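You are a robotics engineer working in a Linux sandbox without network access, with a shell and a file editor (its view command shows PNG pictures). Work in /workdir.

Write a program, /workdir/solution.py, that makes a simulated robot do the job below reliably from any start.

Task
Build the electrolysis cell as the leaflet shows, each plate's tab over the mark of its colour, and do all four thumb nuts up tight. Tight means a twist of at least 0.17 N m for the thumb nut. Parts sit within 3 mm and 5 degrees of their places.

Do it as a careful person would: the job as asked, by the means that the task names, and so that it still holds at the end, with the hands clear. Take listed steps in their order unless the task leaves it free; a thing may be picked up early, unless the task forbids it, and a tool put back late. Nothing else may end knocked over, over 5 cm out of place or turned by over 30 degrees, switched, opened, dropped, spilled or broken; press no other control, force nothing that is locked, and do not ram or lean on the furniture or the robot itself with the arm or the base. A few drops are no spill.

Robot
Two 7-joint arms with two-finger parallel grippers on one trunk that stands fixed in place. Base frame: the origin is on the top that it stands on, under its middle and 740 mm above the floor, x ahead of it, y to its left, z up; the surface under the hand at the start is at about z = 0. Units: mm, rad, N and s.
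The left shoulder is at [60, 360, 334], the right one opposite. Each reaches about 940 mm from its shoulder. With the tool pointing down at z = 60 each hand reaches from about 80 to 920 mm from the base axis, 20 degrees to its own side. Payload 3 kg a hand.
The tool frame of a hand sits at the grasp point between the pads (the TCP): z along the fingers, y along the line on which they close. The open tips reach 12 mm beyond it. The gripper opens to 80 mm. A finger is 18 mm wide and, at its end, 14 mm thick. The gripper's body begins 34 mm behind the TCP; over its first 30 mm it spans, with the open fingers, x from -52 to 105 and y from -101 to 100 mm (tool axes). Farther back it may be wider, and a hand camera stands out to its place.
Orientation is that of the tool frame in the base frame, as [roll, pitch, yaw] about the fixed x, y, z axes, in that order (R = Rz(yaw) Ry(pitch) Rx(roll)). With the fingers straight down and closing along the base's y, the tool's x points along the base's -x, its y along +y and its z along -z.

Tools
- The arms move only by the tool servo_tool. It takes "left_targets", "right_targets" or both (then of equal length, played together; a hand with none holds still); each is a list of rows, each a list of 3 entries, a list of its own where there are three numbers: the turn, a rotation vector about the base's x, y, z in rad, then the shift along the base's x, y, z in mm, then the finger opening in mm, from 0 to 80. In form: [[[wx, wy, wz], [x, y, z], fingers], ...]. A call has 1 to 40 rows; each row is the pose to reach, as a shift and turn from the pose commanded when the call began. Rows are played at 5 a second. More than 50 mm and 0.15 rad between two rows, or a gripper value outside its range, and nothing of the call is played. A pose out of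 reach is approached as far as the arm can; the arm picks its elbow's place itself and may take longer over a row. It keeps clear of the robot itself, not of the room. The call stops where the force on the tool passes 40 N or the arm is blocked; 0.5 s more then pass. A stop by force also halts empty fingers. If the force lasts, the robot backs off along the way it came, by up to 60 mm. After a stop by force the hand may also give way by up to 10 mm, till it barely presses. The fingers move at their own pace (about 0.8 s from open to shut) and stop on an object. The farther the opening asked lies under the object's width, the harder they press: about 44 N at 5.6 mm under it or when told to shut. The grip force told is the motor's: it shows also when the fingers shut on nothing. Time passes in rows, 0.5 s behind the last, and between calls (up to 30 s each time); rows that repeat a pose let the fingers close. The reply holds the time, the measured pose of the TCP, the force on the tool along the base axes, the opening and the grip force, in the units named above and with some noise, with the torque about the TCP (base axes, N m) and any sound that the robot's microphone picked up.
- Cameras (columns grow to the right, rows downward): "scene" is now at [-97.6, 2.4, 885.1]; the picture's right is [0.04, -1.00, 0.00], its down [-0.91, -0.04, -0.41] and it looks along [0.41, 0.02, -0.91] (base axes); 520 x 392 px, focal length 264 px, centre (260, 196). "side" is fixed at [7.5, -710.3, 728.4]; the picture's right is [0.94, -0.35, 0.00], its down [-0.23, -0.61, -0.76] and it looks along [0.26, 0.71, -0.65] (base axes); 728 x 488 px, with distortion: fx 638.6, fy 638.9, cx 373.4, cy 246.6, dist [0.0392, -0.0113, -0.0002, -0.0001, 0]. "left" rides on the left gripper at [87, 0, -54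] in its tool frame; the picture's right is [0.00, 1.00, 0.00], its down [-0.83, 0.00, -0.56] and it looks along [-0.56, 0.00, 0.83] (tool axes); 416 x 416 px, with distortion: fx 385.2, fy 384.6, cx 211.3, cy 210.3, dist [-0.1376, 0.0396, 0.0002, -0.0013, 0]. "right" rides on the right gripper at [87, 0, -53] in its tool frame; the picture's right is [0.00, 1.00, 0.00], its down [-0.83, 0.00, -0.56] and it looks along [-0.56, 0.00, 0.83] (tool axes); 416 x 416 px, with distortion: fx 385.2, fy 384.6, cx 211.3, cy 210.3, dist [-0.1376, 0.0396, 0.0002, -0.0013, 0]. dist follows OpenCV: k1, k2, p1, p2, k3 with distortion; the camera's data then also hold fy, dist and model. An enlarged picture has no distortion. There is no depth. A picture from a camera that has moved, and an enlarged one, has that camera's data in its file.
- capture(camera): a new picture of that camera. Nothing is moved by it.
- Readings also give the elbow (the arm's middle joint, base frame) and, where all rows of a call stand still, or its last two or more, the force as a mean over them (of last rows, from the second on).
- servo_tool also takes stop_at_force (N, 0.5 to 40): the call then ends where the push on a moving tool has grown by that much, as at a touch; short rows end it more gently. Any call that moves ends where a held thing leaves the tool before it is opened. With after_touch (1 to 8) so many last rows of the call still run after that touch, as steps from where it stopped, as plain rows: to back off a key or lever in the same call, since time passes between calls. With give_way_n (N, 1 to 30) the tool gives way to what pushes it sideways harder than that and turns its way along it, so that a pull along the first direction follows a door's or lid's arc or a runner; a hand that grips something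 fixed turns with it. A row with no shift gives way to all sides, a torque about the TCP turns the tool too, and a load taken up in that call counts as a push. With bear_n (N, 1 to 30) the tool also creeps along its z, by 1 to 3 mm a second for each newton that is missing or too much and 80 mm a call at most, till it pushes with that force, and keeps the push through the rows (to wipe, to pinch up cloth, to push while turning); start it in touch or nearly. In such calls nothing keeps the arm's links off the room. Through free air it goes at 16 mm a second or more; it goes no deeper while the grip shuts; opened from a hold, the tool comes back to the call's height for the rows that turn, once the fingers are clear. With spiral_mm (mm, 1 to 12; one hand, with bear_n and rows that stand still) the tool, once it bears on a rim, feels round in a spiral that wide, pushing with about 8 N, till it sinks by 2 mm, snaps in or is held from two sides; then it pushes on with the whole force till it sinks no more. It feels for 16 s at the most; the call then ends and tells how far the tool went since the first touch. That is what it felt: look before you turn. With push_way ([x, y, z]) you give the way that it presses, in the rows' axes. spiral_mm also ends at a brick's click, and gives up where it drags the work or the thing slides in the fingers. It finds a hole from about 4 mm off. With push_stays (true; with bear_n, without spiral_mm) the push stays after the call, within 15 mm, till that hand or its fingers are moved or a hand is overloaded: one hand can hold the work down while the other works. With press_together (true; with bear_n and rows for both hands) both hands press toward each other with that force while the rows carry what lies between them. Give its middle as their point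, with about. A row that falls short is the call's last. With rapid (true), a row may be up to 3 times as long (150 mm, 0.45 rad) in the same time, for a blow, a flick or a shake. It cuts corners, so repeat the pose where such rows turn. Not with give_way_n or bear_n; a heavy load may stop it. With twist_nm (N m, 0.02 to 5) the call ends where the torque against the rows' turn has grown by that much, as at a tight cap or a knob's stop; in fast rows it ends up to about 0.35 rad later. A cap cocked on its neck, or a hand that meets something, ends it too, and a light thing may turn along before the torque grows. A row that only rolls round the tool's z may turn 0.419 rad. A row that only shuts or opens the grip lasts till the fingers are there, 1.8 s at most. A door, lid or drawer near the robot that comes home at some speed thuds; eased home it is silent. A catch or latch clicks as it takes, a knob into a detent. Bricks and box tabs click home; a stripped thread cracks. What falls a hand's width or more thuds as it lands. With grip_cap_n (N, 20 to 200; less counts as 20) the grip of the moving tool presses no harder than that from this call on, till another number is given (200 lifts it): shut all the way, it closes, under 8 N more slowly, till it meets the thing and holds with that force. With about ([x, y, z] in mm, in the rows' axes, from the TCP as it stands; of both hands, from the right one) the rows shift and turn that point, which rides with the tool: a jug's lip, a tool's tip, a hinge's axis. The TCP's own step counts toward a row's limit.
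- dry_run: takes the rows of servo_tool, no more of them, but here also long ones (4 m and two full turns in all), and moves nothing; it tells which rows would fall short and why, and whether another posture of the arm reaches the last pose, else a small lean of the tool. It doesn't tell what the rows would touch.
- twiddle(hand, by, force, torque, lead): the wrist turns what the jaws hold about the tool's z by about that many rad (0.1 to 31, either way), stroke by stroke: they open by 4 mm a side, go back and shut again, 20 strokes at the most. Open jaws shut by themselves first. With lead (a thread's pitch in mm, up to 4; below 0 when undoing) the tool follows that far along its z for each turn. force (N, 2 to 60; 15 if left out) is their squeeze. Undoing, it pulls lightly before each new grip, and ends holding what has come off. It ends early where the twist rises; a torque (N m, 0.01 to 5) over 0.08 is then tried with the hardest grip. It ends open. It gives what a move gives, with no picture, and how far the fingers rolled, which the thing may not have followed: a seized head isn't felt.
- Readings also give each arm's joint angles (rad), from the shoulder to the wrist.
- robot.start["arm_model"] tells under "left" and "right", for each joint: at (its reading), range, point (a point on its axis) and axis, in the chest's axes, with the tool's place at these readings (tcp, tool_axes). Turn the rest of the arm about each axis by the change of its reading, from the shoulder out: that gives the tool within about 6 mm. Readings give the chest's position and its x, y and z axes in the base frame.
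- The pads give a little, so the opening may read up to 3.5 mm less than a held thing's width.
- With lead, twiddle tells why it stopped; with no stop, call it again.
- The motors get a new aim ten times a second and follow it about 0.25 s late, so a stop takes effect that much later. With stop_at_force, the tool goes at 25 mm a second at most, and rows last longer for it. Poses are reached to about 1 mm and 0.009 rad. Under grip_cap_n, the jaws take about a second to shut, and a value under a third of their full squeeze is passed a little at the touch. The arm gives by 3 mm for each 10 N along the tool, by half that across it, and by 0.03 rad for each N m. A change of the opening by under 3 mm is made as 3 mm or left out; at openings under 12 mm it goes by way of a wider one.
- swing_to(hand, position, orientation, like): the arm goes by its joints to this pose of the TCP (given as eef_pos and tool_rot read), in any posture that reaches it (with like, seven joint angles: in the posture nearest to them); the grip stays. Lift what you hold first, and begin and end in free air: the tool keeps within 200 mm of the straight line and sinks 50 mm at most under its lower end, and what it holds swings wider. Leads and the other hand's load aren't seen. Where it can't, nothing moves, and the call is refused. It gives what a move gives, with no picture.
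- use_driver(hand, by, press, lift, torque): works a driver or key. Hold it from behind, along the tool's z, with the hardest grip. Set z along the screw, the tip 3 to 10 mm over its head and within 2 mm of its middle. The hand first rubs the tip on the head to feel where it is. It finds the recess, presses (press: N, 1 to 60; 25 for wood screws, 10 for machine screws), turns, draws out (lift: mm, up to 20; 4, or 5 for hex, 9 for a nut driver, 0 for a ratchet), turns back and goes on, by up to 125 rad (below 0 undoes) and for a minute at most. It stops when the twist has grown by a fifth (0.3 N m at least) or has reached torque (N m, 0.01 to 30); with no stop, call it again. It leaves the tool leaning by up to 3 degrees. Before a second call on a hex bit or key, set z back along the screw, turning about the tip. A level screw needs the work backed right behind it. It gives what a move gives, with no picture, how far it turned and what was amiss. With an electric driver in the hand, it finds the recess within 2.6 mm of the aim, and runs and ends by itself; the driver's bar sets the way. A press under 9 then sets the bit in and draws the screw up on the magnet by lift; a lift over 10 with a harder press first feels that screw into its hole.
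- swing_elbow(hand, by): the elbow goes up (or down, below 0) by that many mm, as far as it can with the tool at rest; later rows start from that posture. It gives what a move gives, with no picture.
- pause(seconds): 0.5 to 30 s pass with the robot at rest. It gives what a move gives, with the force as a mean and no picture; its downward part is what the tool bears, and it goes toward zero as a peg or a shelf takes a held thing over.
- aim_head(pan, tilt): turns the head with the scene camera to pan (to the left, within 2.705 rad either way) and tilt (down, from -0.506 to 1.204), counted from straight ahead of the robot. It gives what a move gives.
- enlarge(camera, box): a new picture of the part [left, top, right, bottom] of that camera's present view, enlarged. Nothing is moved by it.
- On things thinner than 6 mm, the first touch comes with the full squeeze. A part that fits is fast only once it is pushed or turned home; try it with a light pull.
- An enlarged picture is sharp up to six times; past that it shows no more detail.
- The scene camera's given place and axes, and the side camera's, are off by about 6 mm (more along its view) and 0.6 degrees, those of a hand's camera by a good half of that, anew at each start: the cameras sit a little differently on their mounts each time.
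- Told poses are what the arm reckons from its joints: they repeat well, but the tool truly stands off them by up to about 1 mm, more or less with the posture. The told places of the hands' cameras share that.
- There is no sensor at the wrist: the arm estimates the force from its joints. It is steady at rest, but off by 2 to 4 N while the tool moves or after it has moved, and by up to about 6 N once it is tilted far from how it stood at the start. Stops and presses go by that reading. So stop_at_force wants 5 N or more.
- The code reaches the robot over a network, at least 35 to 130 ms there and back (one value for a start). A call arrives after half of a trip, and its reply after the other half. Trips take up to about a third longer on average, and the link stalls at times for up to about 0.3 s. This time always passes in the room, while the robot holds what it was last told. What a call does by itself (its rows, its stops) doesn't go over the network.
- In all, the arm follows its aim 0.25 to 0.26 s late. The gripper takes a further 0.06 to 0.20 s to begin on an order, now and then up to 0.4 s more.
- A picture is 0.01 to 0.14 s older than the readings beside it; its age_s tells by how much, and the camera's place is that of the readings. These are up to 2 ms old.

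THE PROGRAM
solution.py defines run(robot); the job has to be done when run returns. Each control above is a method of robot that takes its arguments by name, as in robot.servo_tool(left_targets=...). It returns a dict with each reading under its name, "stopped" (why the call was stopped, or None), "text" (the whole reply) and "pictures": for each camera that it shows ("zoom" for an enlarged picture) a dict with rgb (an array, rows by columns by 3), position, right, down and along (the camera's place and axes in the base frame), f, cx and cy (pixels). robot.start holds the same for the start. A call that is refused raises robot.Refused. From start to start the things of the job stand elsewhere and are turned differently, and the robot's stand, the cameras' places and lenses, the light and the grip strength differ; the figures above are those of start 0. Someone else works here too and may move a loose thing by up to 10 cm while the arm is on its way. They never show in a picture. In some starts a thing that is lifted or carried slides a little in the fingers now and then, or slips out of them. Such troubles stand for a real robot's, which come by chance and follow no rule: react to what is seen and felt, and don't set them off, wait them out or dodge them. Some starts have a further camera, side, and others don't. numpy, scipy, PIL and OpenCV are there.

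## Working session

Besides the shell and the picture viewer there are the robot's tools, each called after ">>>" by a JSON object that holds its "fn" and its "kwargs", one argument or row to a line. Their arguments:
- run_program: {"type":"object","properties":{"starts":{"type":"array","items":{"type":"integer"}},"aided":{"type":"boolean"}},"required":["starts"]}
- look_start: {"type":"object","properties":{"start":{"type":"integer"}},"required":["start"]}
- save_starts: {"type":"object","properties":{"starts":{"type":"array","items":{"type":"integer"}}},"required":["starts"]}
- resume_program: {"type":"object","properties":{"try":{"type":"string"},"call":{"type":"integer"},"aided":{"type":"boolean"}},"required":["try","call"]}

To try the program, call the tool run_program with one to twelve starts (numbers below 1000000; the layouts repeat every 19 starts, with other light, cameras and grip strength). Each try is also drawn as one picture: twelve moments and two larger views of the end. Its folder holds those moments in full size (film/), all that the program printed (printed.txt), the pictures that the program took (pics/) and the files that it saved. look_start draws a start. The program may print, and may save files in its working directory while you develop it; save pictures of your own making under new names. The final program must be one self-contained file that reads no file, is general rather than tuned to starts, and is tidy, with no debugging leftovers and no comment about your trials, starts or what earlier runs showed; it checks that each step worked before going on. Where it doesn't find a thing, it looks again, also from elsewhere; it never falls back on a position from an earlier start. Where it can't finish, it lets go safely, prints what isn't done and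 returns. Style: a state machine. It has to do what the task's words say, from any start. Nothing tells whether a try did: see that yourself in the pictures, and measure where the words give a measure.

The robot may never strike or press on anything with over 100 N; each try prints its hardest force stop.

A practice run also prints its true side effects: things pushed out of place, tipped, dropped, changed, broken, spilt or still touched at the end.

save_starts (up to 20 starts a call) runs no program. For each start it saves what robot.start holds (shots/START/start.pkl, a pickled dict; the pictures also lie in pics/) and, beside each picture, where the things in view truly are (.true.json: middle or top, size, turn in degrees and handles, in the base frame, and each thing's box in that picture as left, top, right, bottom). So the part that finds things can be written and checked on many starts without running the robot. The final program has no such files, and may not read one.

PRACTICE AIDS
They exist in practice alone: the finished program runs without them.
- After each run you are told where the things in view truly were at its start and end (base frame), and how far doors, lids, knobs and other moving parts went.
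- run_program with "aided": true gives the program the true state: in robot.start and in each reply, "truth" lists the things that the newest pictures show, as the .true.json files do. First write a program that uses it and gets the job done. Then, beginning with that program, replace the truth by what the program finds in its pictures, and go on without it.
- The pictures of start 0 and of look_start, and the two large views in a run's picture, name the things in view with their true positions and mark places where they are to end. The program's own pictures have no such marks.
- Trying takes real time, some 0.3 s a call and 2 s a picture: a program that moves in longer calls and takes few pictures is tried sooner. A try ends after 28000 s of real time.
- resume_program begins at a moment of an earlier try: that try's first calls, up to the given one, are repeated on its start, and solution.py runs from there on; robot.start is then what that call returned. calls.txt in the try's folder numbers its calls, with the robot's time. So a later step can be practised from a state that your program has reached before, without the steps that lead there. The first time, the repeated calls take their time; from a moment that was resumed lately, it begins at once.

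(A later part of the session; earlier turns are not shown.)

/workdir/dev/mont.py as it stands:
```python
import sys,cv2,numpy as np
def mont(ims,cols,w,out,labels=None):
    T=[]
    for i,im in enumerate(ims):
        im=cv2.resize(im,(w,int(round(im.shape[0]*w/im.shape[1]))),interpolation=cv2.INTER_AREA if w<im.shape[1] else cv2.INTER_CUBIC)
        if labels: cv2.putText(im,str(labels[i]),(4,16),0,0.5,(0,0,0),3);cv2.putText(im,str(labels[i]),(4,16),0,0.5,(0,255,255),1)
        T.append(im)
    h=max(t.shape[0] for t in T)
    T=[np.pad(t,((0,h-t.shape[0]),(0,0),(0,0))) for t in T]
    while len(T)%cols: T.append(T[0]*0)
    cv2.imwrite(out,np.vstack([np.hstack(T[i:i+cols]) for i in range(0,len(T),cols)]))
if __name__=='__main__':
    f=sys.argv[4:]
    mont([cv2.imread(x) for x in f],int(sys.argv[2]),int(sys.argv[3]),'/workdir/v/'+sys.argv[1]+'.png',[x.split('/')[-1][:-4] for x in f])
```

```bash
cd /workdir/dev; cat m4_sight.py
```

```text
# ---------------------------------------------------------------- seeing

WAYS = 8
UNKNOWN = 0.4
FREE = (50, 50, 20, 0.6, 0.6, 0.6)
STANDING = (50, 50, 4, 0.004, 0.004, 0.6)
LEVEL = (50, 50, 0.1, 0.001, 0.001, 0.6)
FIXTURES = (CELL, SHEET_TRAY, BAR_TRAY, LEAFLET)


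def ramp(value, low, high):
    return np.clip((value - low) / (high - low), 0, 1)


def colours(rgb):
    """How well each pixel fits each colour, in the order PLAIN, RED, YELLOW, BLUE, DARK, TINT."""
    light = np.log(np.maximum(rgb, 0) + 10)
    a, b = light[..., 0] - light[..., 1], light[..., 1] - light[..., 2]
    return np.stack([0 * a, ramp(a - 0.4 * np.maximum(b, 0), 0.2, 0.5), ramp(b - abs(a), 0.06, 0.26),
                     ramp(-a - b, 0.4, 0.8), ramp(-light.max(-1), -4.4, -3.95), ramp(-a - b, -0.01, 0.11)], -1)


class Camera:
    """What is learnt about a camera: how it sits on its mount, and how it shows the table's grey."""

    def __init__(self):
        self.mount, self.grey = np.eye(4), None


def told_pose(picture):
    T = pose(picture["position"])
    T[:3, :3] = Rotation.from_matrix(np.array([picture[axis] for axis in ("right", "down", "along")]).T).as_matrix()
    return T


class View:
    """Pictures from one place, joined into one without distortion or colour cast."""

    def __init__(self, camera, pictures, blocks=(), focal=None, told=None):
        first = pictures[0]
        self.camera, self.blocks, self.focal = camera, list(blocks), focal or first["f"]
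        self.told = told_pose(first) if told is None else told
        spans = [(np.array([(0, 0), p["rgb"].shape[1::-1]]) - (p["cx"], p["cy"])) * self.focal / p["f"] for p in pictures]
        margin = 10 if "dist" in first else 0
        self.centre = margin - np.min(spans, (0, 1)) - 0.5
        size = tuple(int(n) for n in np.max(spans, (0, 1)) + self.centre + margin + 1)
        wanted = np.array([[self.focal, 0, self.centre[0]], [0, self.focal, self.centre[1]], [0, 0, 1]])
        total, weights = 0, 0
        for p in pictures:
            lens = np.array([[p["f"], 0, p["cx"] - 0.5], [0, p.get("fy", p["f"]), p["cy"] - 0.5], [0, 0, 1]])
            u, v = cv2.initUndistortRectifyMap(lens, np.array(p.get("dist", np.zeros(5)), float), None, wanted,
                                               size, cv2.CV_32FC1)
            rows, columns = p["rgb"].shape[:2]
            weight = np.clip(np.minimum.reduce([u, v, columns - 1 - u, rows - 1 - v]), 0, 40)[..., None]
            total += weight * cv2.remap(p["rgb"].astype(np.float32), u, v, cv2.INTER_CUBIC, None, cv2.BORDER_REPLICATE)
            weights += weight
        self.known = weights[..., 0] > 1.5
        rgb = cv2.GaussianBlur(total / np.maximum(weights, 1e-3), (0, 0), 0.6)
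        if camera.grey is None:
            pixels = rgb[::3, ::3][self.known[::3, ::3]]
            camera.grey = np.median(pixels[pixels.sum(1) > np.percentile(pixels.sum(1), 40)], 0)
        self.rgb = rgb * np.float32(160 / camera.grey)
        self.grain = 0.8 + float(np.median(np.linalg.norm(self.rgb[2::3, ::3] - self.rgb[:-2:3, ::3], axis=2)))
        self.layers = {}

    @property
    def pose(self):
        return self.told @ self.camera.mount

    @property
    def eye(self):
        return self.pose[:3, 3]

    def project(self, points):
        T = self.pose
        seen = (points - T[:3, 3]) @ T[:3, :3]
        return seen[..., :2] / np.maximum(seen[..., 2:], 1.0) * self.focal + self.centre

    def shows(self, points, blocks=()):
        column, row = np.round(self.project(points)).astype(int).T
        rows, columns = self.known.shape
        inside = self.known[np.clip(row, 0, rows - 1), np.clip(column, 0, columns - 1)]
        return inside & ~hidden(self.eye, points, self.blocks + list(blocks))

    def maps(self, shrink):
        """The picture, shrunk, as layers: edges by their way, then colours, then their absence."""
        if shrink not in self.layers:
            rows, columns = np.array(self.known.shape) // shrink
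            small, known = (cv2.resize(np.float32(image[:rows * shrink, :columns * shrink]), (columns, rows),
                                       interpolation=cv2.INTER_AREA) for image in (self.rgb, self.known))
            light = np.log(np.maximum(small, 0) + 25)
            dx, dy = cv2.Sobel(light, -1, 1, 0, scale=0.125), cv2.Sobel(light, -1, 0, 1, scale=0.125)
            straight, slanted = (cv2.GaussianBlur(t.sum(2), (0, 0), 0.7) for t in (dx * dx - dy * dy, 2 * dx * dy))
            layers = []
            for angle in np.arange(WAYS) * math.tau / WAYS:
                edge = np.sqrt(np.maximum(0, straight * math.cos(angle) + slanted * math.sin(angle) -
                                          0.5 * np.hypot(straight, slanted)))
                layers.append(edge / (edge + 0.015))
            tints = list(np.moveaxis(colours(small), -1, 0))
            layers = np.array(layers + tints + [1 - tint for tint in tints], np.float32)
            pixels = (np.stack(np.meshgrid(range(columns), range(rows)), -1) + 0.5) * shrink - 0.5
            far = carry(self.pose, 2000 * np.dstack([(pixels - self.centre) / self.focal, np.ones((rows, columns))]))
            blind = (known < 1) | hidden(self.eye, far.reshape(-1, 3), self.blocks).reshape(rows, columns)
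            blind[[0, -1]] = blind[:, [0, -1]] = True
            layers[:, cv2.dilate(np.uint8(blind), None) > 0] = UNKNOWN
            self.layers[shrink] = layers
        return self.layers[shrink]


def grid(centre, reach, step):
    """Points on a level grid around the centre."""
    reach = np.broadcast_to(reach, 2)
    x, y = np.meshgrid(*(np.arange(-(r // step), r // step + 1) * step for r in reach))
    return np.c_[x.ravel(), y.ravel(), np.zeros(x.size)] + centre


def scan(shape, view, turned, places, cell=2.5):
    """How well the shape, turned like this, fits the view at each of the places."""
    middle = places.mean(0)
    shrink = max(1, round(cell * view.focal / np.linalg.norm(middle - view.eye)))
    layers = view.maps(shrink)
    R, camera = turned[:3, :3], view.pose
    points, tangents, _, _, weights = shape.edges((view.eye - middle) @ R)
    picked = np.flatnonzero(weights == 1)
    picked = picked[::max(1, len(picked) // 40)]
    points, tangents = points[picked] @ R.T, tangents[picked] @ R.T
    along = view.project(middle + points + tangents) - view.project(middle + points)
    layer = np.round(np.arctan2(along[:, 0], -along[:, 1]) * WAYS / math.pi).astype(int) % WAYS
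    colour = shape.spots[:, 3].astype(int)
    layer = np.r_[layer, WAYS + np.where(colour > 0, colour, TINT + 1 - colour)]
    shares = np.r_[np.full(len(points), 1 / len(points)), np.full(len(colour), 1 / max(1, len(colour)))]
    offsets = np.float32(np.r_[points, shape.spots[:, :3] @ R.T] @ camera[:3, :3])
    origins = np.float32((places - camera[:3, 3]) @ camera[:3, :3])
    scale = np.float32(view.focal / shrink) / np.maximum(origins[:, None, 2] + offsets[:, 2], 1)
    column, row = (np.clip((origins[:, None, k] + offsets[:, k]) * scale + float(view.centre[k] + 0.5) / shrink,
                           0, layers.shape[2 - k] - 1).astype(np.int32) for k in (0, 1))
    return layers[layer, row, column] @ np.float32(shares / shares.sum())


def match(shape, T, view, reach, blocks=()):
    """Finds the shape's edges within reach pixels: points, their normals, offsets, weights, qualities."""
    points, tangents, outward, colour, weights = shape.edges(carry(inverse(T), view.eye))
    shown = view.shows(carry(T, points), blocks)
    if not shown.any():
        return np.zeros((0, 3)), np.zeros((0, 2)), np.zeros(0), np.zeros(0), np.zeros(0)
    points, tangents, outward, colour, weights = (a[shown] for a in (points, tangents, outward, colour, weights))
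    at = view.project(carry(T, points))
    along = view.project(carry(T, points + tangents)) - at
    length = np.linalg.norm(along, axis=1, keepdims=True) + 1e-9
    normal = along[:, ::-1] * (1, -1) / length
    normal *= np.where(((view.project(carry(T, points + outward)) - at) * normal).sum(1) < 0, -1, 1)[:, None]
    steps = np.arange(-2 * math.ceil(reach) - 5, 2 * math.ceil(reach) + 6) / 2
    profile = 0
    for k in (-1, -0.5, 0, 0.5, 1):
        line = at + k * along * np.clip(1.0, 1.2 / length, 3 / length)
        samples = np.float32(line[:, None] + steps[:, None] * normal[:, None])
        profile += cv2.remap(view.rgb, samples[..., 0], samples[..., 1], cv2.INTER_LINEAR) / 5
    step = np.linalg.norm(profile[:, 2:] - profile[:, :-2], axis=2)
    before, here, after = step[:, 3:-5], step[:, 4:-4], step[:, 5:-3]
    tint = np.take_along_axis(colours(profile), colour.astype(int)[:, None, None], 2)[..., 0]
    gate = np.where(colour[:, None] == PLAIN, 1, 0.3 + 0.7 * ramp(tint[:, :-10] - tint[:, 10:], 0, 0.5))
    quality = ((here >= before) & (here > after)) * gate * here ** 2 / (here ** 2 + view.grain ** 2)
    steps = steps[5:-5]
    best = (quality * here ** 0.3 * np.exp(-0.7 * (steps / reach) ** 2)).argmax(1)
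    before, here, after, quality = (a[np.arange(len(best)), best] for a in (before, here, after, quality))
    offset = steps[best] + np.clip(0.25 * (before - after) / np.minimum(before - 2 * here + after, -1e-6), -0.5, 0.5)
    return points, normal, offset, weights, quality


def twist_between(A, B):
    step = inverse(A) @ B
    return np.r_[step[:3, 3], turn_of(step)]


def fit(shape, start, views, slack=FREE, reach=6.0, blocks=(), calibrate=False):
    """The pose near start that lays the shape's edges on those in the views, and how well it does.

    slack: how far it may stray from start, along and about its own axes. With calibrate, the
    camera's place on its mount is fitted too.
    """
    T, camera = start.copy(), views[0].camera
    stiffness = 1 / np.r_[slack, (4, 4, 4, 0.015, 0.015, 0.015)] ** 2
    count = 12 if calibrate else 6
    for share in (1, 0.8, 0.55, 0.35, 0.2, 0.1, 0, 0):
        rows, misses, trusts, spreads = [], [], [], []
        for view in views:
            pixels = max(1.5, share * reach * view.focal / np.linalg.norm(view.eye - T[:3, 3]))
            points, normal, offset, weights, quality = match(shape, T, view, pixels, blocks)
            relative = inverse(view.pose) @ T
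            seen = carry(relative, points)
            pull = np.c_[normal, -(normal * seen[:, :2]).sum(1) / seen[:, 2]] * view.focal / seen[:, 2:]
            own = pull @ relative[:3, :3]
            rows.append(np.c_[own, np.cross(points, own), -pull, -np.cross(seen, pull)][:, :count])
            misses.append(offset)
            trusts.append(weights * quality)
            spreads.append(np.full(len(offset), 0.35 * pixels))
        rows, misses, trusts, spreads = (np.concatenate(a) for a in (rows, misses, trusts, spreads))
        strayed = np.r_[twist_between(start, T), twist_between(np.eye(4), camera.mount)]
        change = np.zeros(count)
        for _ in range(4):
            weighted = rows.T * trusts / (spreads ** 2 + (misses - rows @ change) ** 2) / 3
            change = np.linalg.solve(weighted @ rows + np.diag(stiffness[:count]),
                                     weighted @ misses - (stiffness * strayed)[:count])
        T = T @ pose(change[:3], change[3:6])
        if calibrate:
            camera.mount = camera.mount @ pose(change[6:9], change[9:])
    return T, agreement(shape, T, views, blocks)


def agreement(shape, T, views, blocks=()):
    """From 0 to 1: how well the views bear out the shape's edges and colours at this pose."""
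    edges, spots = np.array([0.0, 12.0]), np.array([1.0, 3.0])
    for view in views:
        _, _, offset, weights, quality = match(shape, T, view, 2.0, blocks)
        edges += (weights * quality / (1 + offset ** 4)).sum(), weights.sum()
        points = carry(T, shape.spots[:, :3])
        shown = view.shows(points, blocks)
        column, row = np.round(view.project(points[shown])).astype(int).T
        colour = shape.spots[shown, 3].astype(int)
        tint = colours(view.rgb[row, column])[np.arange(len(colour)), abs(colour)]
        spots += np.where(colour > 0, tint, 1 - tint).sum(), len(colour)
    return edges[0] / edges[1] * (ramp(spots[0] / spots[1], 0.2, 0.8) if len(shape.spots) else 1)


def attitudes(shape):
    """The ways in which a thing may lie: flat first, then leaning."""
    if shape is NUT:
        turns = [(lean, 0, 0) for lean in (0.35, 0.84, math.pi / 2, math.pi)]
    elif shape is BAR:
        turns = [(0, 0.2, 0), (0, -0.2, 0), (0.6, 0, 0), (-0.6, 0, 0), (math.pi / 2, 0, 0)]
    elif shape in FIXTURES:
        turns = []
    else:
        turns = [(0.42, 0, 0), (-0.42, 0, 0), (0, 0.3, 0), (0, -0.3, 0)]
    return [pose()] + [pose(turn=turn) for turn in turns]


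def yaws_of(shape, around, spread, step):
    if not shape.turns:
        return np.array([around])
    count = int(min(spread, math.pi / shape.turns) / step)
    return around + np.arange(-count, count + 1) * step


def locate(shape, views, guess, reach, spread, heights=None):
    """The best pose within reach of the guess, turned from it by no more than spread, and its score."""
    places = np.concatenate([grid((*guess[:2, 3], z), reach, 3.0 if reach < 40 else 4.0)
                             for z in heights or [guess[2, 3]]])
    slack = STANDING if shape in FIXTURES else FREE
    fits = []
    for lean in attitudes(shape):
        yaws = yaws_of(shape, yaw_of(guess), spread, 0.03 if shape in FIXTURES else 0.1)
        if shape is NUT and tilt_of(lean) > 0.1:
            yaws = np.arange(12) * math.tau / 12
        turns = [flat(0, 0, 0, yaw) @ lean for yaw in yaws]
        scores = np.array([sum(scan(shape, view, turned, places) for view in views) for turned in turns])
        turn, place = np.unravel_index(scores.argmax(), scores.shape)
        fits.append(fit(shape, moved(turns[turn], places[place]), views, slack))
    T, _ = max(fits, key=lambda found: found[1] - 0.02 * (1 - found[0][2, 2]) - 0.03 * tilt_of(found[0]))
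    return fit(shape, T, views, slack, reach=2.0)


def search(shape, view, places, count, spread=math.pi):
    """Poses and scores of the likeliest things of this shape among the places, the best first."""
    yaws = yaws_of(shape, 0.0, spread, 0.2 if spread > 1 else 0.04)
    strips = np.array_split(places, 1 + len(places) // 2500)
    scores = np.array([np.concatenate([scan(shape, view, flat(0, 0, 0, yaw), strip, 3.5) for strip in strips])
                       for yaw in yaws])
    best, found = scores.max(0), []
    for _ in range(count):
        place = best.argmax()
        found.append(locate(shape, [view], flat(*places[place], yaws[scores[:, place].argmax()]), 12, min(0.3, spread / 4)))
        best[np.linalg.norm(places - places[place], axis=1) < 22] = 0
    found.sort(key=lambda entry: -entry[1])
    return [entry for n, entry in enumerate(found) if all(apart(entry[0], T)[0] > 12 for T, _ in found[:n])]


def best_fit(shape, starts, views, slack, reach, blocks=()):
    """The best of the fits from several starting poses."""
    T, _ = max((fit(shape, start, views, slack, reach, blocks) for start in starts), key=lambda found: found[1])
    return fit(shape, T, views, slack, 1.0, blocks)
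```

```bash
cd /workdir/dev; cat m5_plan.py; cat t9.py lib.py load.py dbg.py
```

```text
# ---------------------------------------------------------------- planning grips

TIP = 12.0              # how far the fingertips reach beyond the TCP
TIP_GAP = 0.7           # what they keep free of a surface below them
LOW_LOOK, HIGH_LOOK = 45.0, 65.0
DETOUR = 9.0            # the cost of setting a part down and taking it anew
DOWNWARD = np.array([0, 0, -1.0])
TABLE = box((-300, 1000), (-1000, 1000), (-50, 0))
GRIP_DEPTH = {GASKET: 3.5, ANODE: 3.5, MEMBRANE: 3.5, CATHODE: 3.5, BLOCK: 5.0, BAR: 9.0, NUT: 7.0}
GRIP_WIDTH = {GASKET: 56, ANODE: 56, MEMBRANE: 56, CATHODE: 56, BLOCK: 56, BAR: 16, NUT: 24}
SQUEEZE = {GASKET: 20, ANODE: 20, MEMBRANE: 20, CATHODE: 20, BLOCK: 30, BAR: 30, NUT: 30}


def gripper(tool, closed, opened):
    """The room that the gripper takes, with a margin, while the fingers go between two openings."""
    boxes = [box((-34, 34), (-103, 103), (-100, -31.5)), box((-54, 107), (-52, 52), (-100, -31.5))]
    for side in (-1, 1):
        for x, thickness, z in ((10.5, 15, (-7, TIP + TIP_GAP)), (12, 22, (-20, -7)), (12, 29, (-32, -20))):
            boxes.append(box((-x, x), (side * (closed / 2 - 1), side * (opened / 2 + thickness)), z))
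    return [solid.at(tool) for solid in boxes]


def first_hit(points, way, boxes):
    """How far the points can go along the way before one of them enters a box."""
    nearest = math.inf
    for solid in boxes:
        enter, leave = crossings(points, way, solid)
        nearest = enter[enter < leave].min(initial=nearest)
    return nearest


class Clutter:
    """The things around a place."""

    def __init__(self, boxes, place, radius=160.0):
        self.boxes = [TABLE] + [b for b in boxes if off_slab(np.asarray(place), b.pose, b.half) < radius]
        points = np.concatenate([np.zeros((0, 3))] + [b.wires() for b in self.boxes[1:]])
        self.points = points[np.linalg.norm((points - place)[:, :2], axis=1) < radius]

    def leeway(self, boxes, way):
        """How far the boxes can go along the way; below 0 they have gone too far already."""
        corners = np.concatenate([solid.corners() for solid in boxes])
        return min(first_hit(corners, way, self.boxes), first_hit(self.points, -way, boxes))


@dataclass
class Step:
    """A part of the cell and its seats in the cell's frame, which differ only by the part's symmetry."""
    shape: Shape
    seats: list
    highest: float      # how far above its seat the part is guided well enough to be let go


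def assembly():
    steps, foot = [], STACK_FOOT
    for shape, yaws in ((GASKET, (0, 1)), (ANODE, (1,)), (MEMBRANE, (0, 1)), (CATHODE, (0,)),
                        (GASKET, (0, 1)), (BLOCK, (0, 1))):
        half = shape.boxes[0].half[2]
        steps.append(Step(shape, [flat(0, 0, foot + half, yaw * math.pi) for yaw in yaws], PIN_TOP - 4 - foot))
        foot += 2 * half
    steps += [Step(BAR, [flat(x, 0, foot + 4, yaw * math.pi / 2) for yaw in (1, -1)], 9) for x in (ROD_X, -ROD_X)]
    steps += [Step(NUT, [flat(x, y, foot + 15.5, yaw * math.pi / 6) for yaw in range(12)], 0) for x, y in RODS]
    return steps


def face_up(shape, T):
    """The same pose of a part, but with its z up if both its faces are alike."""
    return T @ DOWN if T[2, 2] < 0 and shape not in (NUT, BLOCK) else T


@dataclass
class Reach:
    """A pose of a hand's tool, and the posture above it that leads there."""
    hand: str
    tool: np.ndarray
    cost: float
    high: np.ndarray = None
    width: float = 0.0
    opening: float = 0.0
    on_floor: bool = False


class Planner:
    """Chooses how parts are taken, put on the cell and set down."""

    def __init__(self, room):
        self.room = room
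        self.joints = {hand: PARKED for hand in HANDS}

    def cheapest(self, options, back, extra=None):
        """The option that costs least with its posture; back(tool) is how the tool draws back."""
        best = None
        for option in sorted(options, key=lambda entry: entry.cost):
            limit = best.cost if best else math.inf
            if option.cost >= limit:
                break
            q, cost = self.room.posture(option.hand, option.tool, self.joints[option.hand])
            cost += option.cost
            if extra and cost < limit:
                cost += extra(option, q)
            if cost >= limit:
                continue
            low = self.room.glide(option.hand, q, moved(option.tool, back(option.tool)))
            high = None if low is None else self.room.above(option.hand, low, HIGH_LOOK)
            if high is not None:
                best = replace(option, cost=cost, high=high)
        return best

    def placing(self, step, hand, held, boxes):
        """How the hand, with the part at held in its frame, puts it on the cell; None if it can't."""
        if (step.shape is NUT and held[2, 2] > -0.998) or held[2, 2] > -0.85:
            return None
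        clutter, width = Clutter(boxes, self.room.cell[:3, 3]), GRIP_WIDTH[step.shape]
        options = []
        for seat in step.seats:
            tool = self.room.cell @ seat @ inverse(held)
            lift = max(0, -clutter.leeway(gripper(tool, width, width + 8), DOWNWARD))
            if lift <= step.highest + 1:
                options.append(Reach(hand, moved(tool, (0, 0, lift)), 0.04 * lift, opening=width + 8))

        def turning(option, q):
            back, forth = self.room.roll_range(hand, q)
            return math.inf if back + forth < 1.2 else 0.6 * max(0, 3.6 - forth)

        return self.cheapest(options, lambda tool: (0, 0, 25), turning if step.shape is NUT else None)

    def grips(self, shape, T, clutter):
        """Tool poses, with their costs, at which the fingers can close on the part at T."""
        if shape is not NUT:
            lying_flat = abs(T[2, 1]) < abs(T[2, 2])
            closings = [T[:3, 1 if lying_flat else 2]]
        elif tilt_of(T) < 0.1:
            closings = [flat(0, 0, 0, yaw * math.pi / 12)[:3, 0] for yaw in range(12)]
        else:
            level = np.cross(T[:3, 2], DOWNWARD) / math.sin(tilt_of(T))
            closings = [pose(turn=angle * T[:3, 2])[:3, :3] @ level for angle in (0, -0.4, 0.4)]
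        closings += [c * (1, 1, 0) / math.hypot(*c[:2]) for c in closings if abs(c[2]) > 0.03 and shape is not NUT]
        wires = np.concatenate([solid.wires() for solid in shape.bulk(T)])
        for closing in closings + [-c for c in closings]:
            along = np.cross(closing, DOWNWARD) / math.hypot(*closing[:2])
            plumb = np.c_[along, closing, np.cross(along, closing)]
            normal = T[:3, 2] @ plumb
            square = math.atan(normal[0] / normal[2]) if abs(normal[2]) > 0.01 else 0.0
            for pitch in [p for p in (0, -0.2, 0.2, -0.4, 0.4, -0.6, 0.6) if abs(p - square) > 0.05] + [square]:
                tool = pose(T[:3, 3])
                tool[:3, :3] = plumb @ pose(turn=(0, pitch, 0))[:3, :3]
                askew = math.acos(np.clip(-tool[:3, 2] @ T[:3, 2], -1, 1))
                for offset in (0,) if shape is NUT else (0, -8, 8, -17, 17, -27, 27):
                    cost = 0.04 * abs(offset) + tilt_of(tool) + 3 * askew
                    yield from self.closing_on(shape, wires, moved(tool, offset * T[:3, 0]), cost, clutter)

    @staticmethod
    def closing_on(shape, wires, tool, cost, clutter):
        """Centres the tool on the part and lowers it as far as is good or the clutter lets it."""
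        points = carry(inverse(tool), wires)
        points = points[abs(points[:, 0]) < 7]
        low, high = points[:, 1].min(), points[:, 1].max()
        sides = [points[abs(points[:, 1] - y) < 0.9, 2] for y in (low, high)]
        tops = [side.min() for side in sides]
        depth = GRIP_DEPTH[shape] - shape.boxes[0].corners()[:, 2].max()
        depth = max(depth, min(8, depth + abs(tops[0] - tops[1]) / 2))
        tool = tool @ pose((0, (low + high) / 2, max(tops) - depth))
        for play in (5, 2.5):
            opening = high - low + 2 * play
            leeway = clutter.leeway(gripper(tool, high - low, opening), tool[:3, 2])
            overlap = TIP - depth + min(0, leeway)
            if overlap > 1.5:
                total = cost + 0.15 * min(-min(0, leeway), 8) + 1.5 / overlap + 0.3 * (5 - play)
                yield Reach("", tool @ pose((0, 0, min(0, leeway))), total, None, high - low, opening, overlap < 5)
            if leeway >= 0:
                break

    def picking(self, step, T, boxes, cell_boxes, penalties):
        """The best grip on the part at T, given what it costs to use each hand; None if there is none."""
        onward = {}

        def placing_cost(option, q):
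            held = inverse(option.tool) @ T
            if step.shape is NUT:
                held = DOWN @ pose((0, 0, -GRIP_DEPTH[NUT])) if held[2, 2] < -0.998 else np.eye(4)
            key = (option.hand, *np.round(held[:3, 3] / 4), *np.round(held[:3, :3].ravel() * 12))
            if key not in onward:
                placing = self.placing(step, option.hand, held, cell_boxes)
                onward[key] = min(placing.cost, DETOUR) if placing else DETOUR
            return onward[key]

        grips = list(self.grips(step.shape, T, Clutter(boxes, T[:3, 3])))
        options = [replace(grip, hand=hand, cost=grip.cost + penalties[hand]) for grip in grips for hand in HANDS]
        return self.cheapest(options, lambda tool: -LOW_LOOK * tool[:3, 2], placing_cost)
from lib import *
import time,json
R=pickle.load(open('t3.pkl','rb')); S6=pickle.load(open('t6.pkl','rb'))
def layout(s):
    D=data(s); truth=D[0]['truth']; room=Room(); things=[]
    for t in truth:
        T=tpose(t); sh=NAMES.get(t['name'])
        if t['name']=='leaflet': room.leaflet=T
        elif sh is CELL: room.cell=T
        else:
            T[2,3]=np.mean(t['foot_top_z'])
            if t['tilt']:
                r=min([r for r in R if r['s']==s and r['name']==sh.name],key=lambda r:apart(r['T'],T)[0]); T=face_up(sh,r['T1'] if r['a1']>r['a'] else r['T']).copy()
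            things.append([sh,T])
    C=S6[s,'cell base'][0][0]; d=(room.cell-C)[:3,3]*(1,1,0)
    fixed=LEAFLET.bulk(room.leaflet)+CELL.bulk(room.cell)
    for sh in(SHEET_TRAY,BAR_TRAY):
        T=moved(S6[s,sh.name][0][0],d); T=flat(*T[:2,3],0,yaw_of(T))
        V=[]
        for x in D:
            if x['tag'].startswith('high') and np.linalg.norm((x['tool']-T)[:2,3])<120:
                c=Camera(); c.mount,c.grey=M[s,x['hand']]; V.append(View(c,[x['pic']],fingers_at(x['tool'],80)))
        T2,a=best_fit(sh,[T@flat(x,y,0,0) for x in(-4,0,4) for y in(-4,0,4)],V,LEVEL,3,[b for q,P in things for b in q.bulk(P)]) if V else (T,0)
        print(' tray',len(V),round(a,2),twist_between(T,T2)[[0,1,5]]*(1,1,57),end='')
        fixed+=sh.bulk(T2)
    print()
    return room,things,fixed
M=pickle.load(open('mounts.pkl','rb'))
if __name__=='__main__':
  for s in [int(a) for a in sys.argv[1:]] or range(1,17):
    print(s,end=''); room,things,fixed=layout(s); P=Planner(room); placed=[]; line=''
    for step in assembly():
        t0=time.time(); best=None
        for k,(sh,T) in enumerate(things):
            if sh is not step.shape: continue
            boxes=fixed+placed+[b for j,(q,X) in enumerate(things) if j!=k for b in q.bulk(X)]
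            drop=Clutter(boxes,T[:3,3]).leeway(sh.bulk(T),DOWNWARD)
            if abs(drop)<3: T=moved(T,(0,0,-drop))
            g=P.picking(step,T,boxes,CELL.bulk(room.cell)+placed,{'left':0,'right':0})
            c=g.cost if g else 999
            if best is None or c<best[0]: best=(c,k,g,T)
        c,k,g,T=best; things.pop(k); placed+=step.shape.bulk(room.cell@step.seats[0])
        line+=f" {step.shape.name[:4]}{'/%d'%math.degrees(tilt_of(T)) if tilt_of(T)>.1 else ''}:"+(f"{g.hand[0]}{c:.1f}"+(f"t{math.degrees(tilt_of(g.tool)):.0f}" if tilt_of(g.tool)>.05 else '')+('f' if g.on_floor else '') if g else f'NONE{T[:3,3].round()}')+f"({time.time()-t0:.0f}s)"
    print(line,flush=True)
import sys; sys.path.insert(0,'/workdir/dev')
from load import *
from mont import mont
for _f in ('m0_head','m1_body','m2_arms','m3_shapes','m4_sight','m5_plan'):
    exec(compile(open(f'/workdir/dev/{_f}.py').read(),_f,'exec'))
np.set_printoptions(precision=2,suppress=True,linewidth=200)
NAMES={'cell gasket':GASKET,'anode plate':ANODE,'cathode plate':CATHODE,'membrane frame':MEMBRANE,'top cell block':BLOCK,'clamp bar':BAR,'thumb nut':NUT,'cell base':CELL}
def tpose(t):
    T=flat(*t['centre'],math.radians(t['yaw'])); n=t['name']
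    if 'anode' in n: T=T@flat(12,0,0,math.pi)
    if 'cathode' in n: T=T@flat(-12,0,0,0)
    if 'bar' in n: T=T@flat(0,0,0,math.pi/2)
    if 'base' in n: T[2,3]=0
    if n=='leaflet': T=T@flat(0,-96.5,-133,math.pi/2)
    return T
def fingers_at(tool,w): return [box((-12,12),(s*(w/2-2),s*(w/2+32)),(-34,14)).at(tool) for s in(-1,1)]
def draw(v,items,k=2,blocks=()):
    im=cv2.resize(np.uint8(np.clip(v.rgb[:,:,::-1],0,255)),None,fx=k,fy=k,interpolation=cv2.INTER_CUBIC)
    for sh,T in items:
        p,n,o,w,q=match(sh,T,v,2.0,blocks)
        for u,g in zip(v.project(carry(T,p)),q/(1+o**4)):
            cv2.circle(im,tuple(int(x) for x in np.round(((u+.5)*k-.5)*8)),9,(0,255,0) if g>.4 else (255,0,255),-1,cv2.LINE_AA,3)
    return im
import pickle,glob,numpy as np
def data(s):
    return pickle.load(open(glob.glob(f'/workdir/runs/01[56]_start{s}/data.pkl')[0],'rb'))


import pickle, time
_LOG = []
_call = Arms.call
def _logged(self, control, **a):
    r = _call(self, control, **a)
    _LOG.append((control, a, r))
    return r
Arms.call = _logged
def _save(): pickle.dump(_LOG, open('log.pkl', 'wb'))
def extra(r): return [l for l in r['text'].split('\n') if l and not l.startswith(('left_','right_','chest','head','clock','truth'))]
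def say(A, h, tag, goal=None):
    r = A.reading; T = A.tool(h)
    print(len(_LOG), 't', r['clock'], tag, h, T[:3,3].round(1), '' if goal is None else 'err %s %s' % ((T[:3,3]-goal[:3,3]).round(1), (turn_of(T@inverse(goal))*1e3).round(0)), 'F', r[h+'_wrist_force'], 'M', r[h+'_moment'], 'w', r[h+'_gripper_width'], r[h+'_gripper_force'], (r['stopped'] or '')[:90], [l[:150] for l in extra(r) if not l.startswith(('stop','left j','right j'))])
def zoomat(A, p, half):
    S = A.robot.start['pictures']['scene']
    d=np.array(p)-S['position']; u=S['cx']+S['f']*d@S['right']/(d@S['along']); v=S['cy']+S['f']*d@S['down']/(d@S['along'])
    A.call('enlarge', camera='scene', box=[int(u-half*1.33),int(v-half),int(u+half*1.33),int(v+half)])
def zoomside(A, p, half):
    S = A.robot.start['pictures']['side']
    d=np.array(p)-S['position']; u=S['cx']+S['f']*d@S['right']/(d@S['along']); v=S['cy']+S['f']*d@S['down']/(d@S['along'])
    A.call('enlarge', camera='side', box=[int(u-half*1.5),int(v-half),int(u+half*1.5),int(v+half)])
```

```bash
cd /workdir/dev; python3 - <<'E'
s=open('m4_sight.py').read()
s=s.replace("""        self.known = weights[..., 0] > 1.5
""","""        self.known = np.pad(weights[1:-1, 1:-1, 0] > 1.5, 1)
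""")
s=s.replace("""            blind[[0, -1]] = blind[:, [0, -1]] = True
""","""            blind[[0, -1]] = blind[:, [0, -1]] = True
""")
open('m4_sight.py','w').write(s)
E
cat e9.py; time python3 t9.py 1 2 3 4
```

```text
CAM = np.array([87,0,-53.5])
def run(robot):
    room = Room(); A = Arms(robot, room); rng = np.random.default_rng(1); D = []
    truth = robot.start['truth']
    def cap(h, tag):
        r = A.call('capture', camera=h); D.append(dict(tag=tag, hand=h, pic=r['pictures'][h], tool=A.tool(h), width=A.width(h), truth=r['truth']))
    def goto(h, T):
        path = follow(h, A.joints(h), T); q,c = room.posture(h, T, A.joints(h))
        if q is None: return False
        if path is not None and abs(path[-1]-q).max()<.7 and room.clearance(h,path,travelling=True).min()>-5: A.slide(h,T)
        else: A.travel(h,q)
        return True
    def lookpose(h, p, dist, leans=(0,-.3,.3)):
        best=(math.inf,None)
        for yaw in np.arange(12)*math.tau/12:
            for lean in leans:
                T = flat(0,0,0,yaw)@DOWN@pose(turn=(0,lean,0)); T[:3,3] = p - T[:3,:3]@(CAM+dist*np.array([-.45,0,.893]))
                c = room.posture(h,T,A.joints(h),True)[1]+abs(lean-leans[0])
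                if c<best[0]: best=(c,T)
        return best
    try:
        rows=[[[0,0,0],[-25*k,0,30*k],80] for k in (1,2,3,4)]
        A.call('servo_tool',left_targets=rows,right_targets=rows)
        for h in HANDS: A.travel(h,PARKED)
        S = A.call('capture',camera='scene')['pictures']['scene']; D.append(dict(tag='scene',pic=S,truth=truth))
        R = np.array([S['right'],S['down'],S['along']])
        for x0,x1 in ((-20,330),(330,760)):
            for y0,y1 in ((-600,-200),(-200,200),(200,600)):
                P = (np.array([(x,y,0) for x in(x0,x1) for y in(y0,y1)]+([(760,y,270) for y in(y0,y1)] if x0>0 and y0==-200 else []))-S['position'])@R.T
                uv = P[:,:2]/P[:,2:]*S['f']+(S['cx'],S['cy']); lo=np.maximum(uv.min(0)-2,0); hi=np.minimum(uv.max(0)+2,(520,392))
                r = A.call('enlarge',camera='scene',box=[int(v) for v in (*lo,*hi)]); D.append(dict(tag='tile',pic=r['pictures']['zoom']))
        def tp(t): return flat(*t['centre'],math.radians(t['yaw']))
        room.leaflet = tp([t for t in truth if t['name']=='leaflet'][0]); cell = room.cell = tp([t for t in truth if t['name']=='cell base'][0]); cell[2,3]=0
        parts = [t for t in truth if t['name'].split()[-1] in('gasket','plate','frame','block','bar','nut')]
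        plan = {h:[] for h in HANDS}
        for t in parts:
            T = tp(t)
            if 'anode' in t['name']: T = T@pose((12,0,0))
            if 'cathode' in t['name']: T = T@pose((-12,0,0))
            if 'bar' in t['name']: T = T@flat(0,0,0,math.pi/2)
            t['T']=T; opts=[]
            for h in HANDS:
                for f in ((0,math.pi) if 'nut' not in t['name'] else np.arange(8)*math.pi/4):
                    G=T@flat(0,0,5,f)@DOWN
                    opts.append((room.posture(h,G)[1]+room.posture(h,moved(G,(0,0,110)))[1]+room.posture(h,moved(G,(0,0,45)))[1],h,G))
            c,h,G=min(opts,key=lambda o:o[0]); print(t['name'],t['centre'],h,round(c,2))
            if c==math.inf: h='right' if T[1,3]>0 else 'left'; G=None
            plan[h].append((t,G))
        for h in ('right','left'):
            base = moved(cell,(*rng.normal(0,6,2),0))
            def views(y): 
                F=flat(*base[:2,3],0,y)
                return [F@flat(25,0,185,-1.2)@DOWN, F@flat(25,0,185,1.2)@DOWN, F@flat(85,15,185,0)@DOWN, F@flat(15,-15,125,0)@DOWN]
            y=min(np.arange(8)*math.pi/4,key=lambda y:sum(room.posture(h,T,None,True)[1] for T in views(y)))
            for T in views(y):
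                if goto(h,T): cap(h,'calib')
            A.slide(h,moved(A.tool(h),(0,0,60)))
            for name in (('gasket','plate','frame'),('bar',)):
                p=np.mean([t['centre'] for t in parts if t['name'].split()[-1] in name],0)
                if (p[1]>0)==(h=='left'):
                    c,T=lookpose(h,p*(1,1,0),400,(-.3,0,.3))
                    if T is not None and goto(h,T): cap(h,'tray')
            for t,G in plan[h]:
              try:
                if G is None:
                    c,T=lookpose(h,np.array(t['centre']),220)
                    if T is not None and goto(h,T): cap(h,'far '+t['name']); D[-1]['part']=t
                    continue
                if goto(h,moved(G,(*rng.normal(0,6,2),110))):
                    cap(h,'high '+t['name']); D[-1]['part']=t
                    A.slide(h,moved(G,(0,0,45))); cap(h,'low '+t['name']); D[-1]['part']=t
                    if ('anode' in t['name'] or 'block' in t['name'] or 'bar' in t['name'] or 'cathode' in t['name']) and t['tilt']==0 and t['foot_top_z'][0] in (0,14,18):
                        thin = 'plate' in t['name']; depth = (3.5 if 'anode' in t['name'] else 8) if thin else 5
                        G=moved(G,(0,0,depth-5)); A.fingers(h,30 if 'bar' in t['name'] else 68)
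                        if not A.slide(h,G,step=10,stop_at_force=8):
                            A.fingers(h,0,grip_cap_n=20 if thin else 30); w=[A.width(h)]; cap(h,'held '+t['name']); D[-1]['part']=t
                            A.slide(h,moved(G,(0,0,30)),step=15); A.slide(h,moved(G,(0,0,110))); w.append(A.width(h)); cap(h,'held '+t['name']); D[-1]['part']=t
                            q0=A.joints(h); q1=room.posture(h,cell@flat(0,0,130,math.pi/2*('bar' in t['name']))@DOWN,q0)[0]
                            if q1 is not None and w[-1]>10:
                                A.travel(h,q1); w.append(A.width(h)); cap(h,'over '+t['name']); D[-1]['part']=t
                                A.travel(h,q0); w.append(A.width(h)); cap(h,'held '+t['name']); D[-1]['part']=t
                            A.slide(h,moved(G,(0,0,12))); A.slide(h,G,step=5,stop_at_force=6); w.append(A.width(h)); print('CARRY',t['name'],depth,w,A.reading[h+'_gripper_force'])
                            A.fingers(h,30 if 'bar' in t['name'] else 68)
                    A.slide(h,moved(G,(0,0,110))); A.fingers(h,80)
              except Trouble as e: print('TROUBLE',t['name'],e)
            A.travel(h,PARKED)
    finally:
        pickle.dump(D,open('data.pkl','wb'))
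        print([ (i,c,r['stopped'][:60]) for i,(c,a,r) in enumerate(_LOG) if r.get('stopped') and 'as much' not in r['stopped']])
1 tray 5 0.51 [-1.33  0.48  0.19] tray 3 0.56 [0.85 1.33 0.26]
 gask:r3.0(2s) anod:l1.6(1s) memb:r1.6(0s) cath:r1.6(0s) gask/21:r11.4f(1s) top :l5.1t23(0s) clam:l1.4(2s) clam/9:r1.5t9(1s) thum:l1.1(3s) thum:r1.3(2s) thum:l1.4(1s) thum:r14.7t23(0s)
2 tray 5 0.54 [-0.29 -1.3  -0.62] tray 2 0.46 [-2.33  2.07 -0.79]
 gask:r3.7(1s) anod:r1.7(1s) memb:l2.7f(0s) cath:r1.7(0s) gask/17:NONE[454. 223.  13.](0s) top :l1.2(1s) clam:l1.3(1s) clam:r1.3(1s) thum:l1.1(3s) thum:r1.3(2s) thum:r1.3(2s) thum:l10.6t11(1s)
3 tray 4 0.56 [1.28 0.28 0.04] tray 2 0.69 [-0.25 -0.9  -0.21]
 gask/14:r3.1t8f(4s) anod:l1.8(1s) memb:l2.8f(0s) cath:r3.4f(1s) gask/26:r14.6t11f(1s) top :NONE[ 154. -234.    9.](1s) clam:l1.4(1s) clam:l1.4(1s) thum:l1.3(5s) thum:l1.3(4s) thum:l1.4(2s) thum:r2.5(1s)
4 tray 4 0.35 [6.98 4.35 0.  ] tray 3 0.67 [5.49 1.43 0.19]
 gask:r2.3(2s) anod:r1.9(1s) memb:l2.8f(0s) cath/27:r12.1f(1s) gask/21:l13.3f(1s) top :r4.6f(1s) clam:r1.4(2s) clam/8:r1.5t8(1s) thum:r1.2(4s) thum:l1.2(3s) thum:r1.3(3s) thum:l1.5(1s)
real	1m15.753s
user	1m15.703s
sys	0m0.088s
```

```bash
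cd /workdir/dev; (python3 t9.py 5 6 7 8 9 10 > /tmp/a.txt 2>&1 &) ; python3 t9.py 11 12 13 14 15 16 > /tmp/b.txt 2>&1; sleep 5; cat /tmp/a.txt /tmp/b.txt
```

```text
5 tray 2 0.61 [-1.74  3.22 -1.09] tray 4 0.6 [ 2.68 -0.25  0.44]
 gask:l15.9t34(1s) anod:r1.8(1s) memb:r1.9(1s) cath:r7.9t23f(1s) gask:NONE[213. 399.  19.](0s) top :l1.2(0s) clam:l1.4(2s) clam:l1.3(1s) thum:l1.2(3s) thum/19:r1.8t20(3s) thum:r11.6t11(2s) thum:l12.6t23(1s)
6 tray 3 0.65 [ 1.2  -0.23  0.16] tray 4 0.67 [ 0.54 -0.07  0.18]
 gask:r5.4t11(2s) anod:r1.7(1s) memb:r1.5(1s) cath:r1.6(0s) gask:r14.8t23(0s) top :l1.2(0s) clam:l1.2(2s) clam:l1.2(1s) thum:l1.2(4s) thum:r1.3(4s) thum:r1.2(2s) thum:l1.4(1s)
7 tray 2 0.64 [ 0.96 -1.49 -0.18] tray 2 0.59 [-2.67 -1.51 -0.13]
 gask:r2.0(1s) anod:r1.6(1s) memb:r2.1(1s) cath:r4.6t11(1s) gask:NONE[215. 395.  20.](0s) top :l1.2(0s) clam:r1.4(1s) clam/10:r1.5t10(1s) thum:l1.2(6s) thum:r2.8(5s) thum:r3.1(3s) thum:r3.6(2s)
8 tray 5 0.68 [-0.27  0.59  0.05] tray 2 0.6 [1.45 1.02 0.39]
 gask/13:r2.8t13f(3s) anod:l1.9(1s) memb/18:l3.4t17f(2s) cath:r3.4f(1s) gask:r2.6(1s) top :r1.2(0s) clam:l1.3(2s) clam:l2.1(1s) thum:r1.2(5s) thum:l1.3(4s) thum:l1.5(2s) thum:l11.5t23(1s)
9 tray 3 0.66 [-5.91 -3.73 -0.11] tray 3 0.6 [-1.43 -0.39 -0.15]
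 gask:l5.8t23(2s) anod:r2.1(1s) memb:l5.7t11f(2s) cath:r2.1(0s) gask:NONE[455. 295.  20.](0s) top :l5.5t23(2s) clam:r1.4(2s) clam:r1.4(1s) thum:r1.2(4s) thum:r1.2(3s) thum:r1.8(2s) thum:r1.4(1s)
10 tray 4 0.64 [ 2.1  -0.32 -0.62] tray 2 0.65 [-3.15 -3.08 -0.57]
 gask:r4.0(2s) anod:r1.7(1s) memb:r1.6(1s) cath:r1.6(1s) gask:r4.1(1s) top :l15.3t34(0s) clam:l1.3(1s) clam/8:r1.5t9(1s) thum:r1.2(5s) thum:r1.3(3s) thum:r1.4(3s) thum:r1.5(1s)
11 tray 4 0.67 [ 5.   -0.45 -0.75] tray 2 0.67 [-1.8  -2.5  -0.86]
 gask/22:r11.3f(2s) anod:r1.5(1s) memb:l2.6f(0s) cath:r1.5(0s) gask/17:NONE[453. 223.  11.](1s) top :l3.6t23(1s) clam:l1.4(2s) clam:l2.1(1s) thum:l1.3(4s) thum:l1.4(2s) thum:r2.0(1s) thum:r13.6t23(0s)
12 tray 4 0.59 [ 2.3  -0.21 -0.36] tray 3 0.64 [ 0.48 -1.66 -0.61]
 gask:r3.0(1s) anod:r1.5(1s) memb:r1.4(1s) cath:r1.5(1s) gask:r3.8(1s) top :r1.4(0s) clam:l1.4(2s) clam/9:r1.6t10(1s) thum:r1.2(4s) thum:r1.3(3s) thum:l1.3(2s) thum:r1.5(1s)
13 tray 4 0.65 [-4.69  0.02  0.24] tray 4 0.68 [1.46 1.39 0.46]
 gask:l3.0(2s) anod:l1.6(1s) memb/23:r11.2f(1s) cath:r1.6(0s) gask:r2.8(1s) top :r1.3(0s) clam:l1.4(2s) clam:r1.4(1s) thum:l1.2(5s) thum:r1.4(4s) thum:l3.5f(2s) thum:l10.5t11(1s)
14 tray 5 0.57 [-0.73  0.86 -0.21] tray 2 0.52 [-1.53 -0.87 -0.36]
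 gask/17:l4.7f(2s) anod:r1.6(1s) memb:l2.7f(0s) cath:r1.5(0s) gask/22:r11.4t11f(1s) top :l1.3(1s) clam:l1.2(2s) clam/12:r3.7t23f(1s) thum:r1.2(3s) thum:l1.2(3s) thum:l1.2(1s) thum:r1.8(1s)
15 tray 4 0.75 [ 0.03  0.78 -0.17] tray 3 0.64 [-0.89 -0.82 -0.3 ]
 gask:r3.1(2s) anod:l1.7(1s) memb/17:r3.4t4f(1s) cath:r1.6(1s) gask/21:r11.2f(1s) top :l4.2(1s) clam:l1.3(2s) clam:r1.6(1s) thum:r1.2(4s) thum:l1.3(3s) thum:r2.5(2s) thum/46:l13.3(0s)
16 tray 4 0.59 [ 0.6   1.56 -0.3 ] tray 2 0.63 [-3.91 -0.04 -0.62]
 gask:r3.2(2s) anod:r1.8(1s) memb:l2.8f(1s) cath:r3.0(1s) gask/18:l11.6f(1s) top :r1.3(1s) clam:r1.4(2s) clam:l1.7(1s) thum:r1.3(5s) thum:r1.2(4s) thum:r1.2(2s) thum:l1.2(1s)
```

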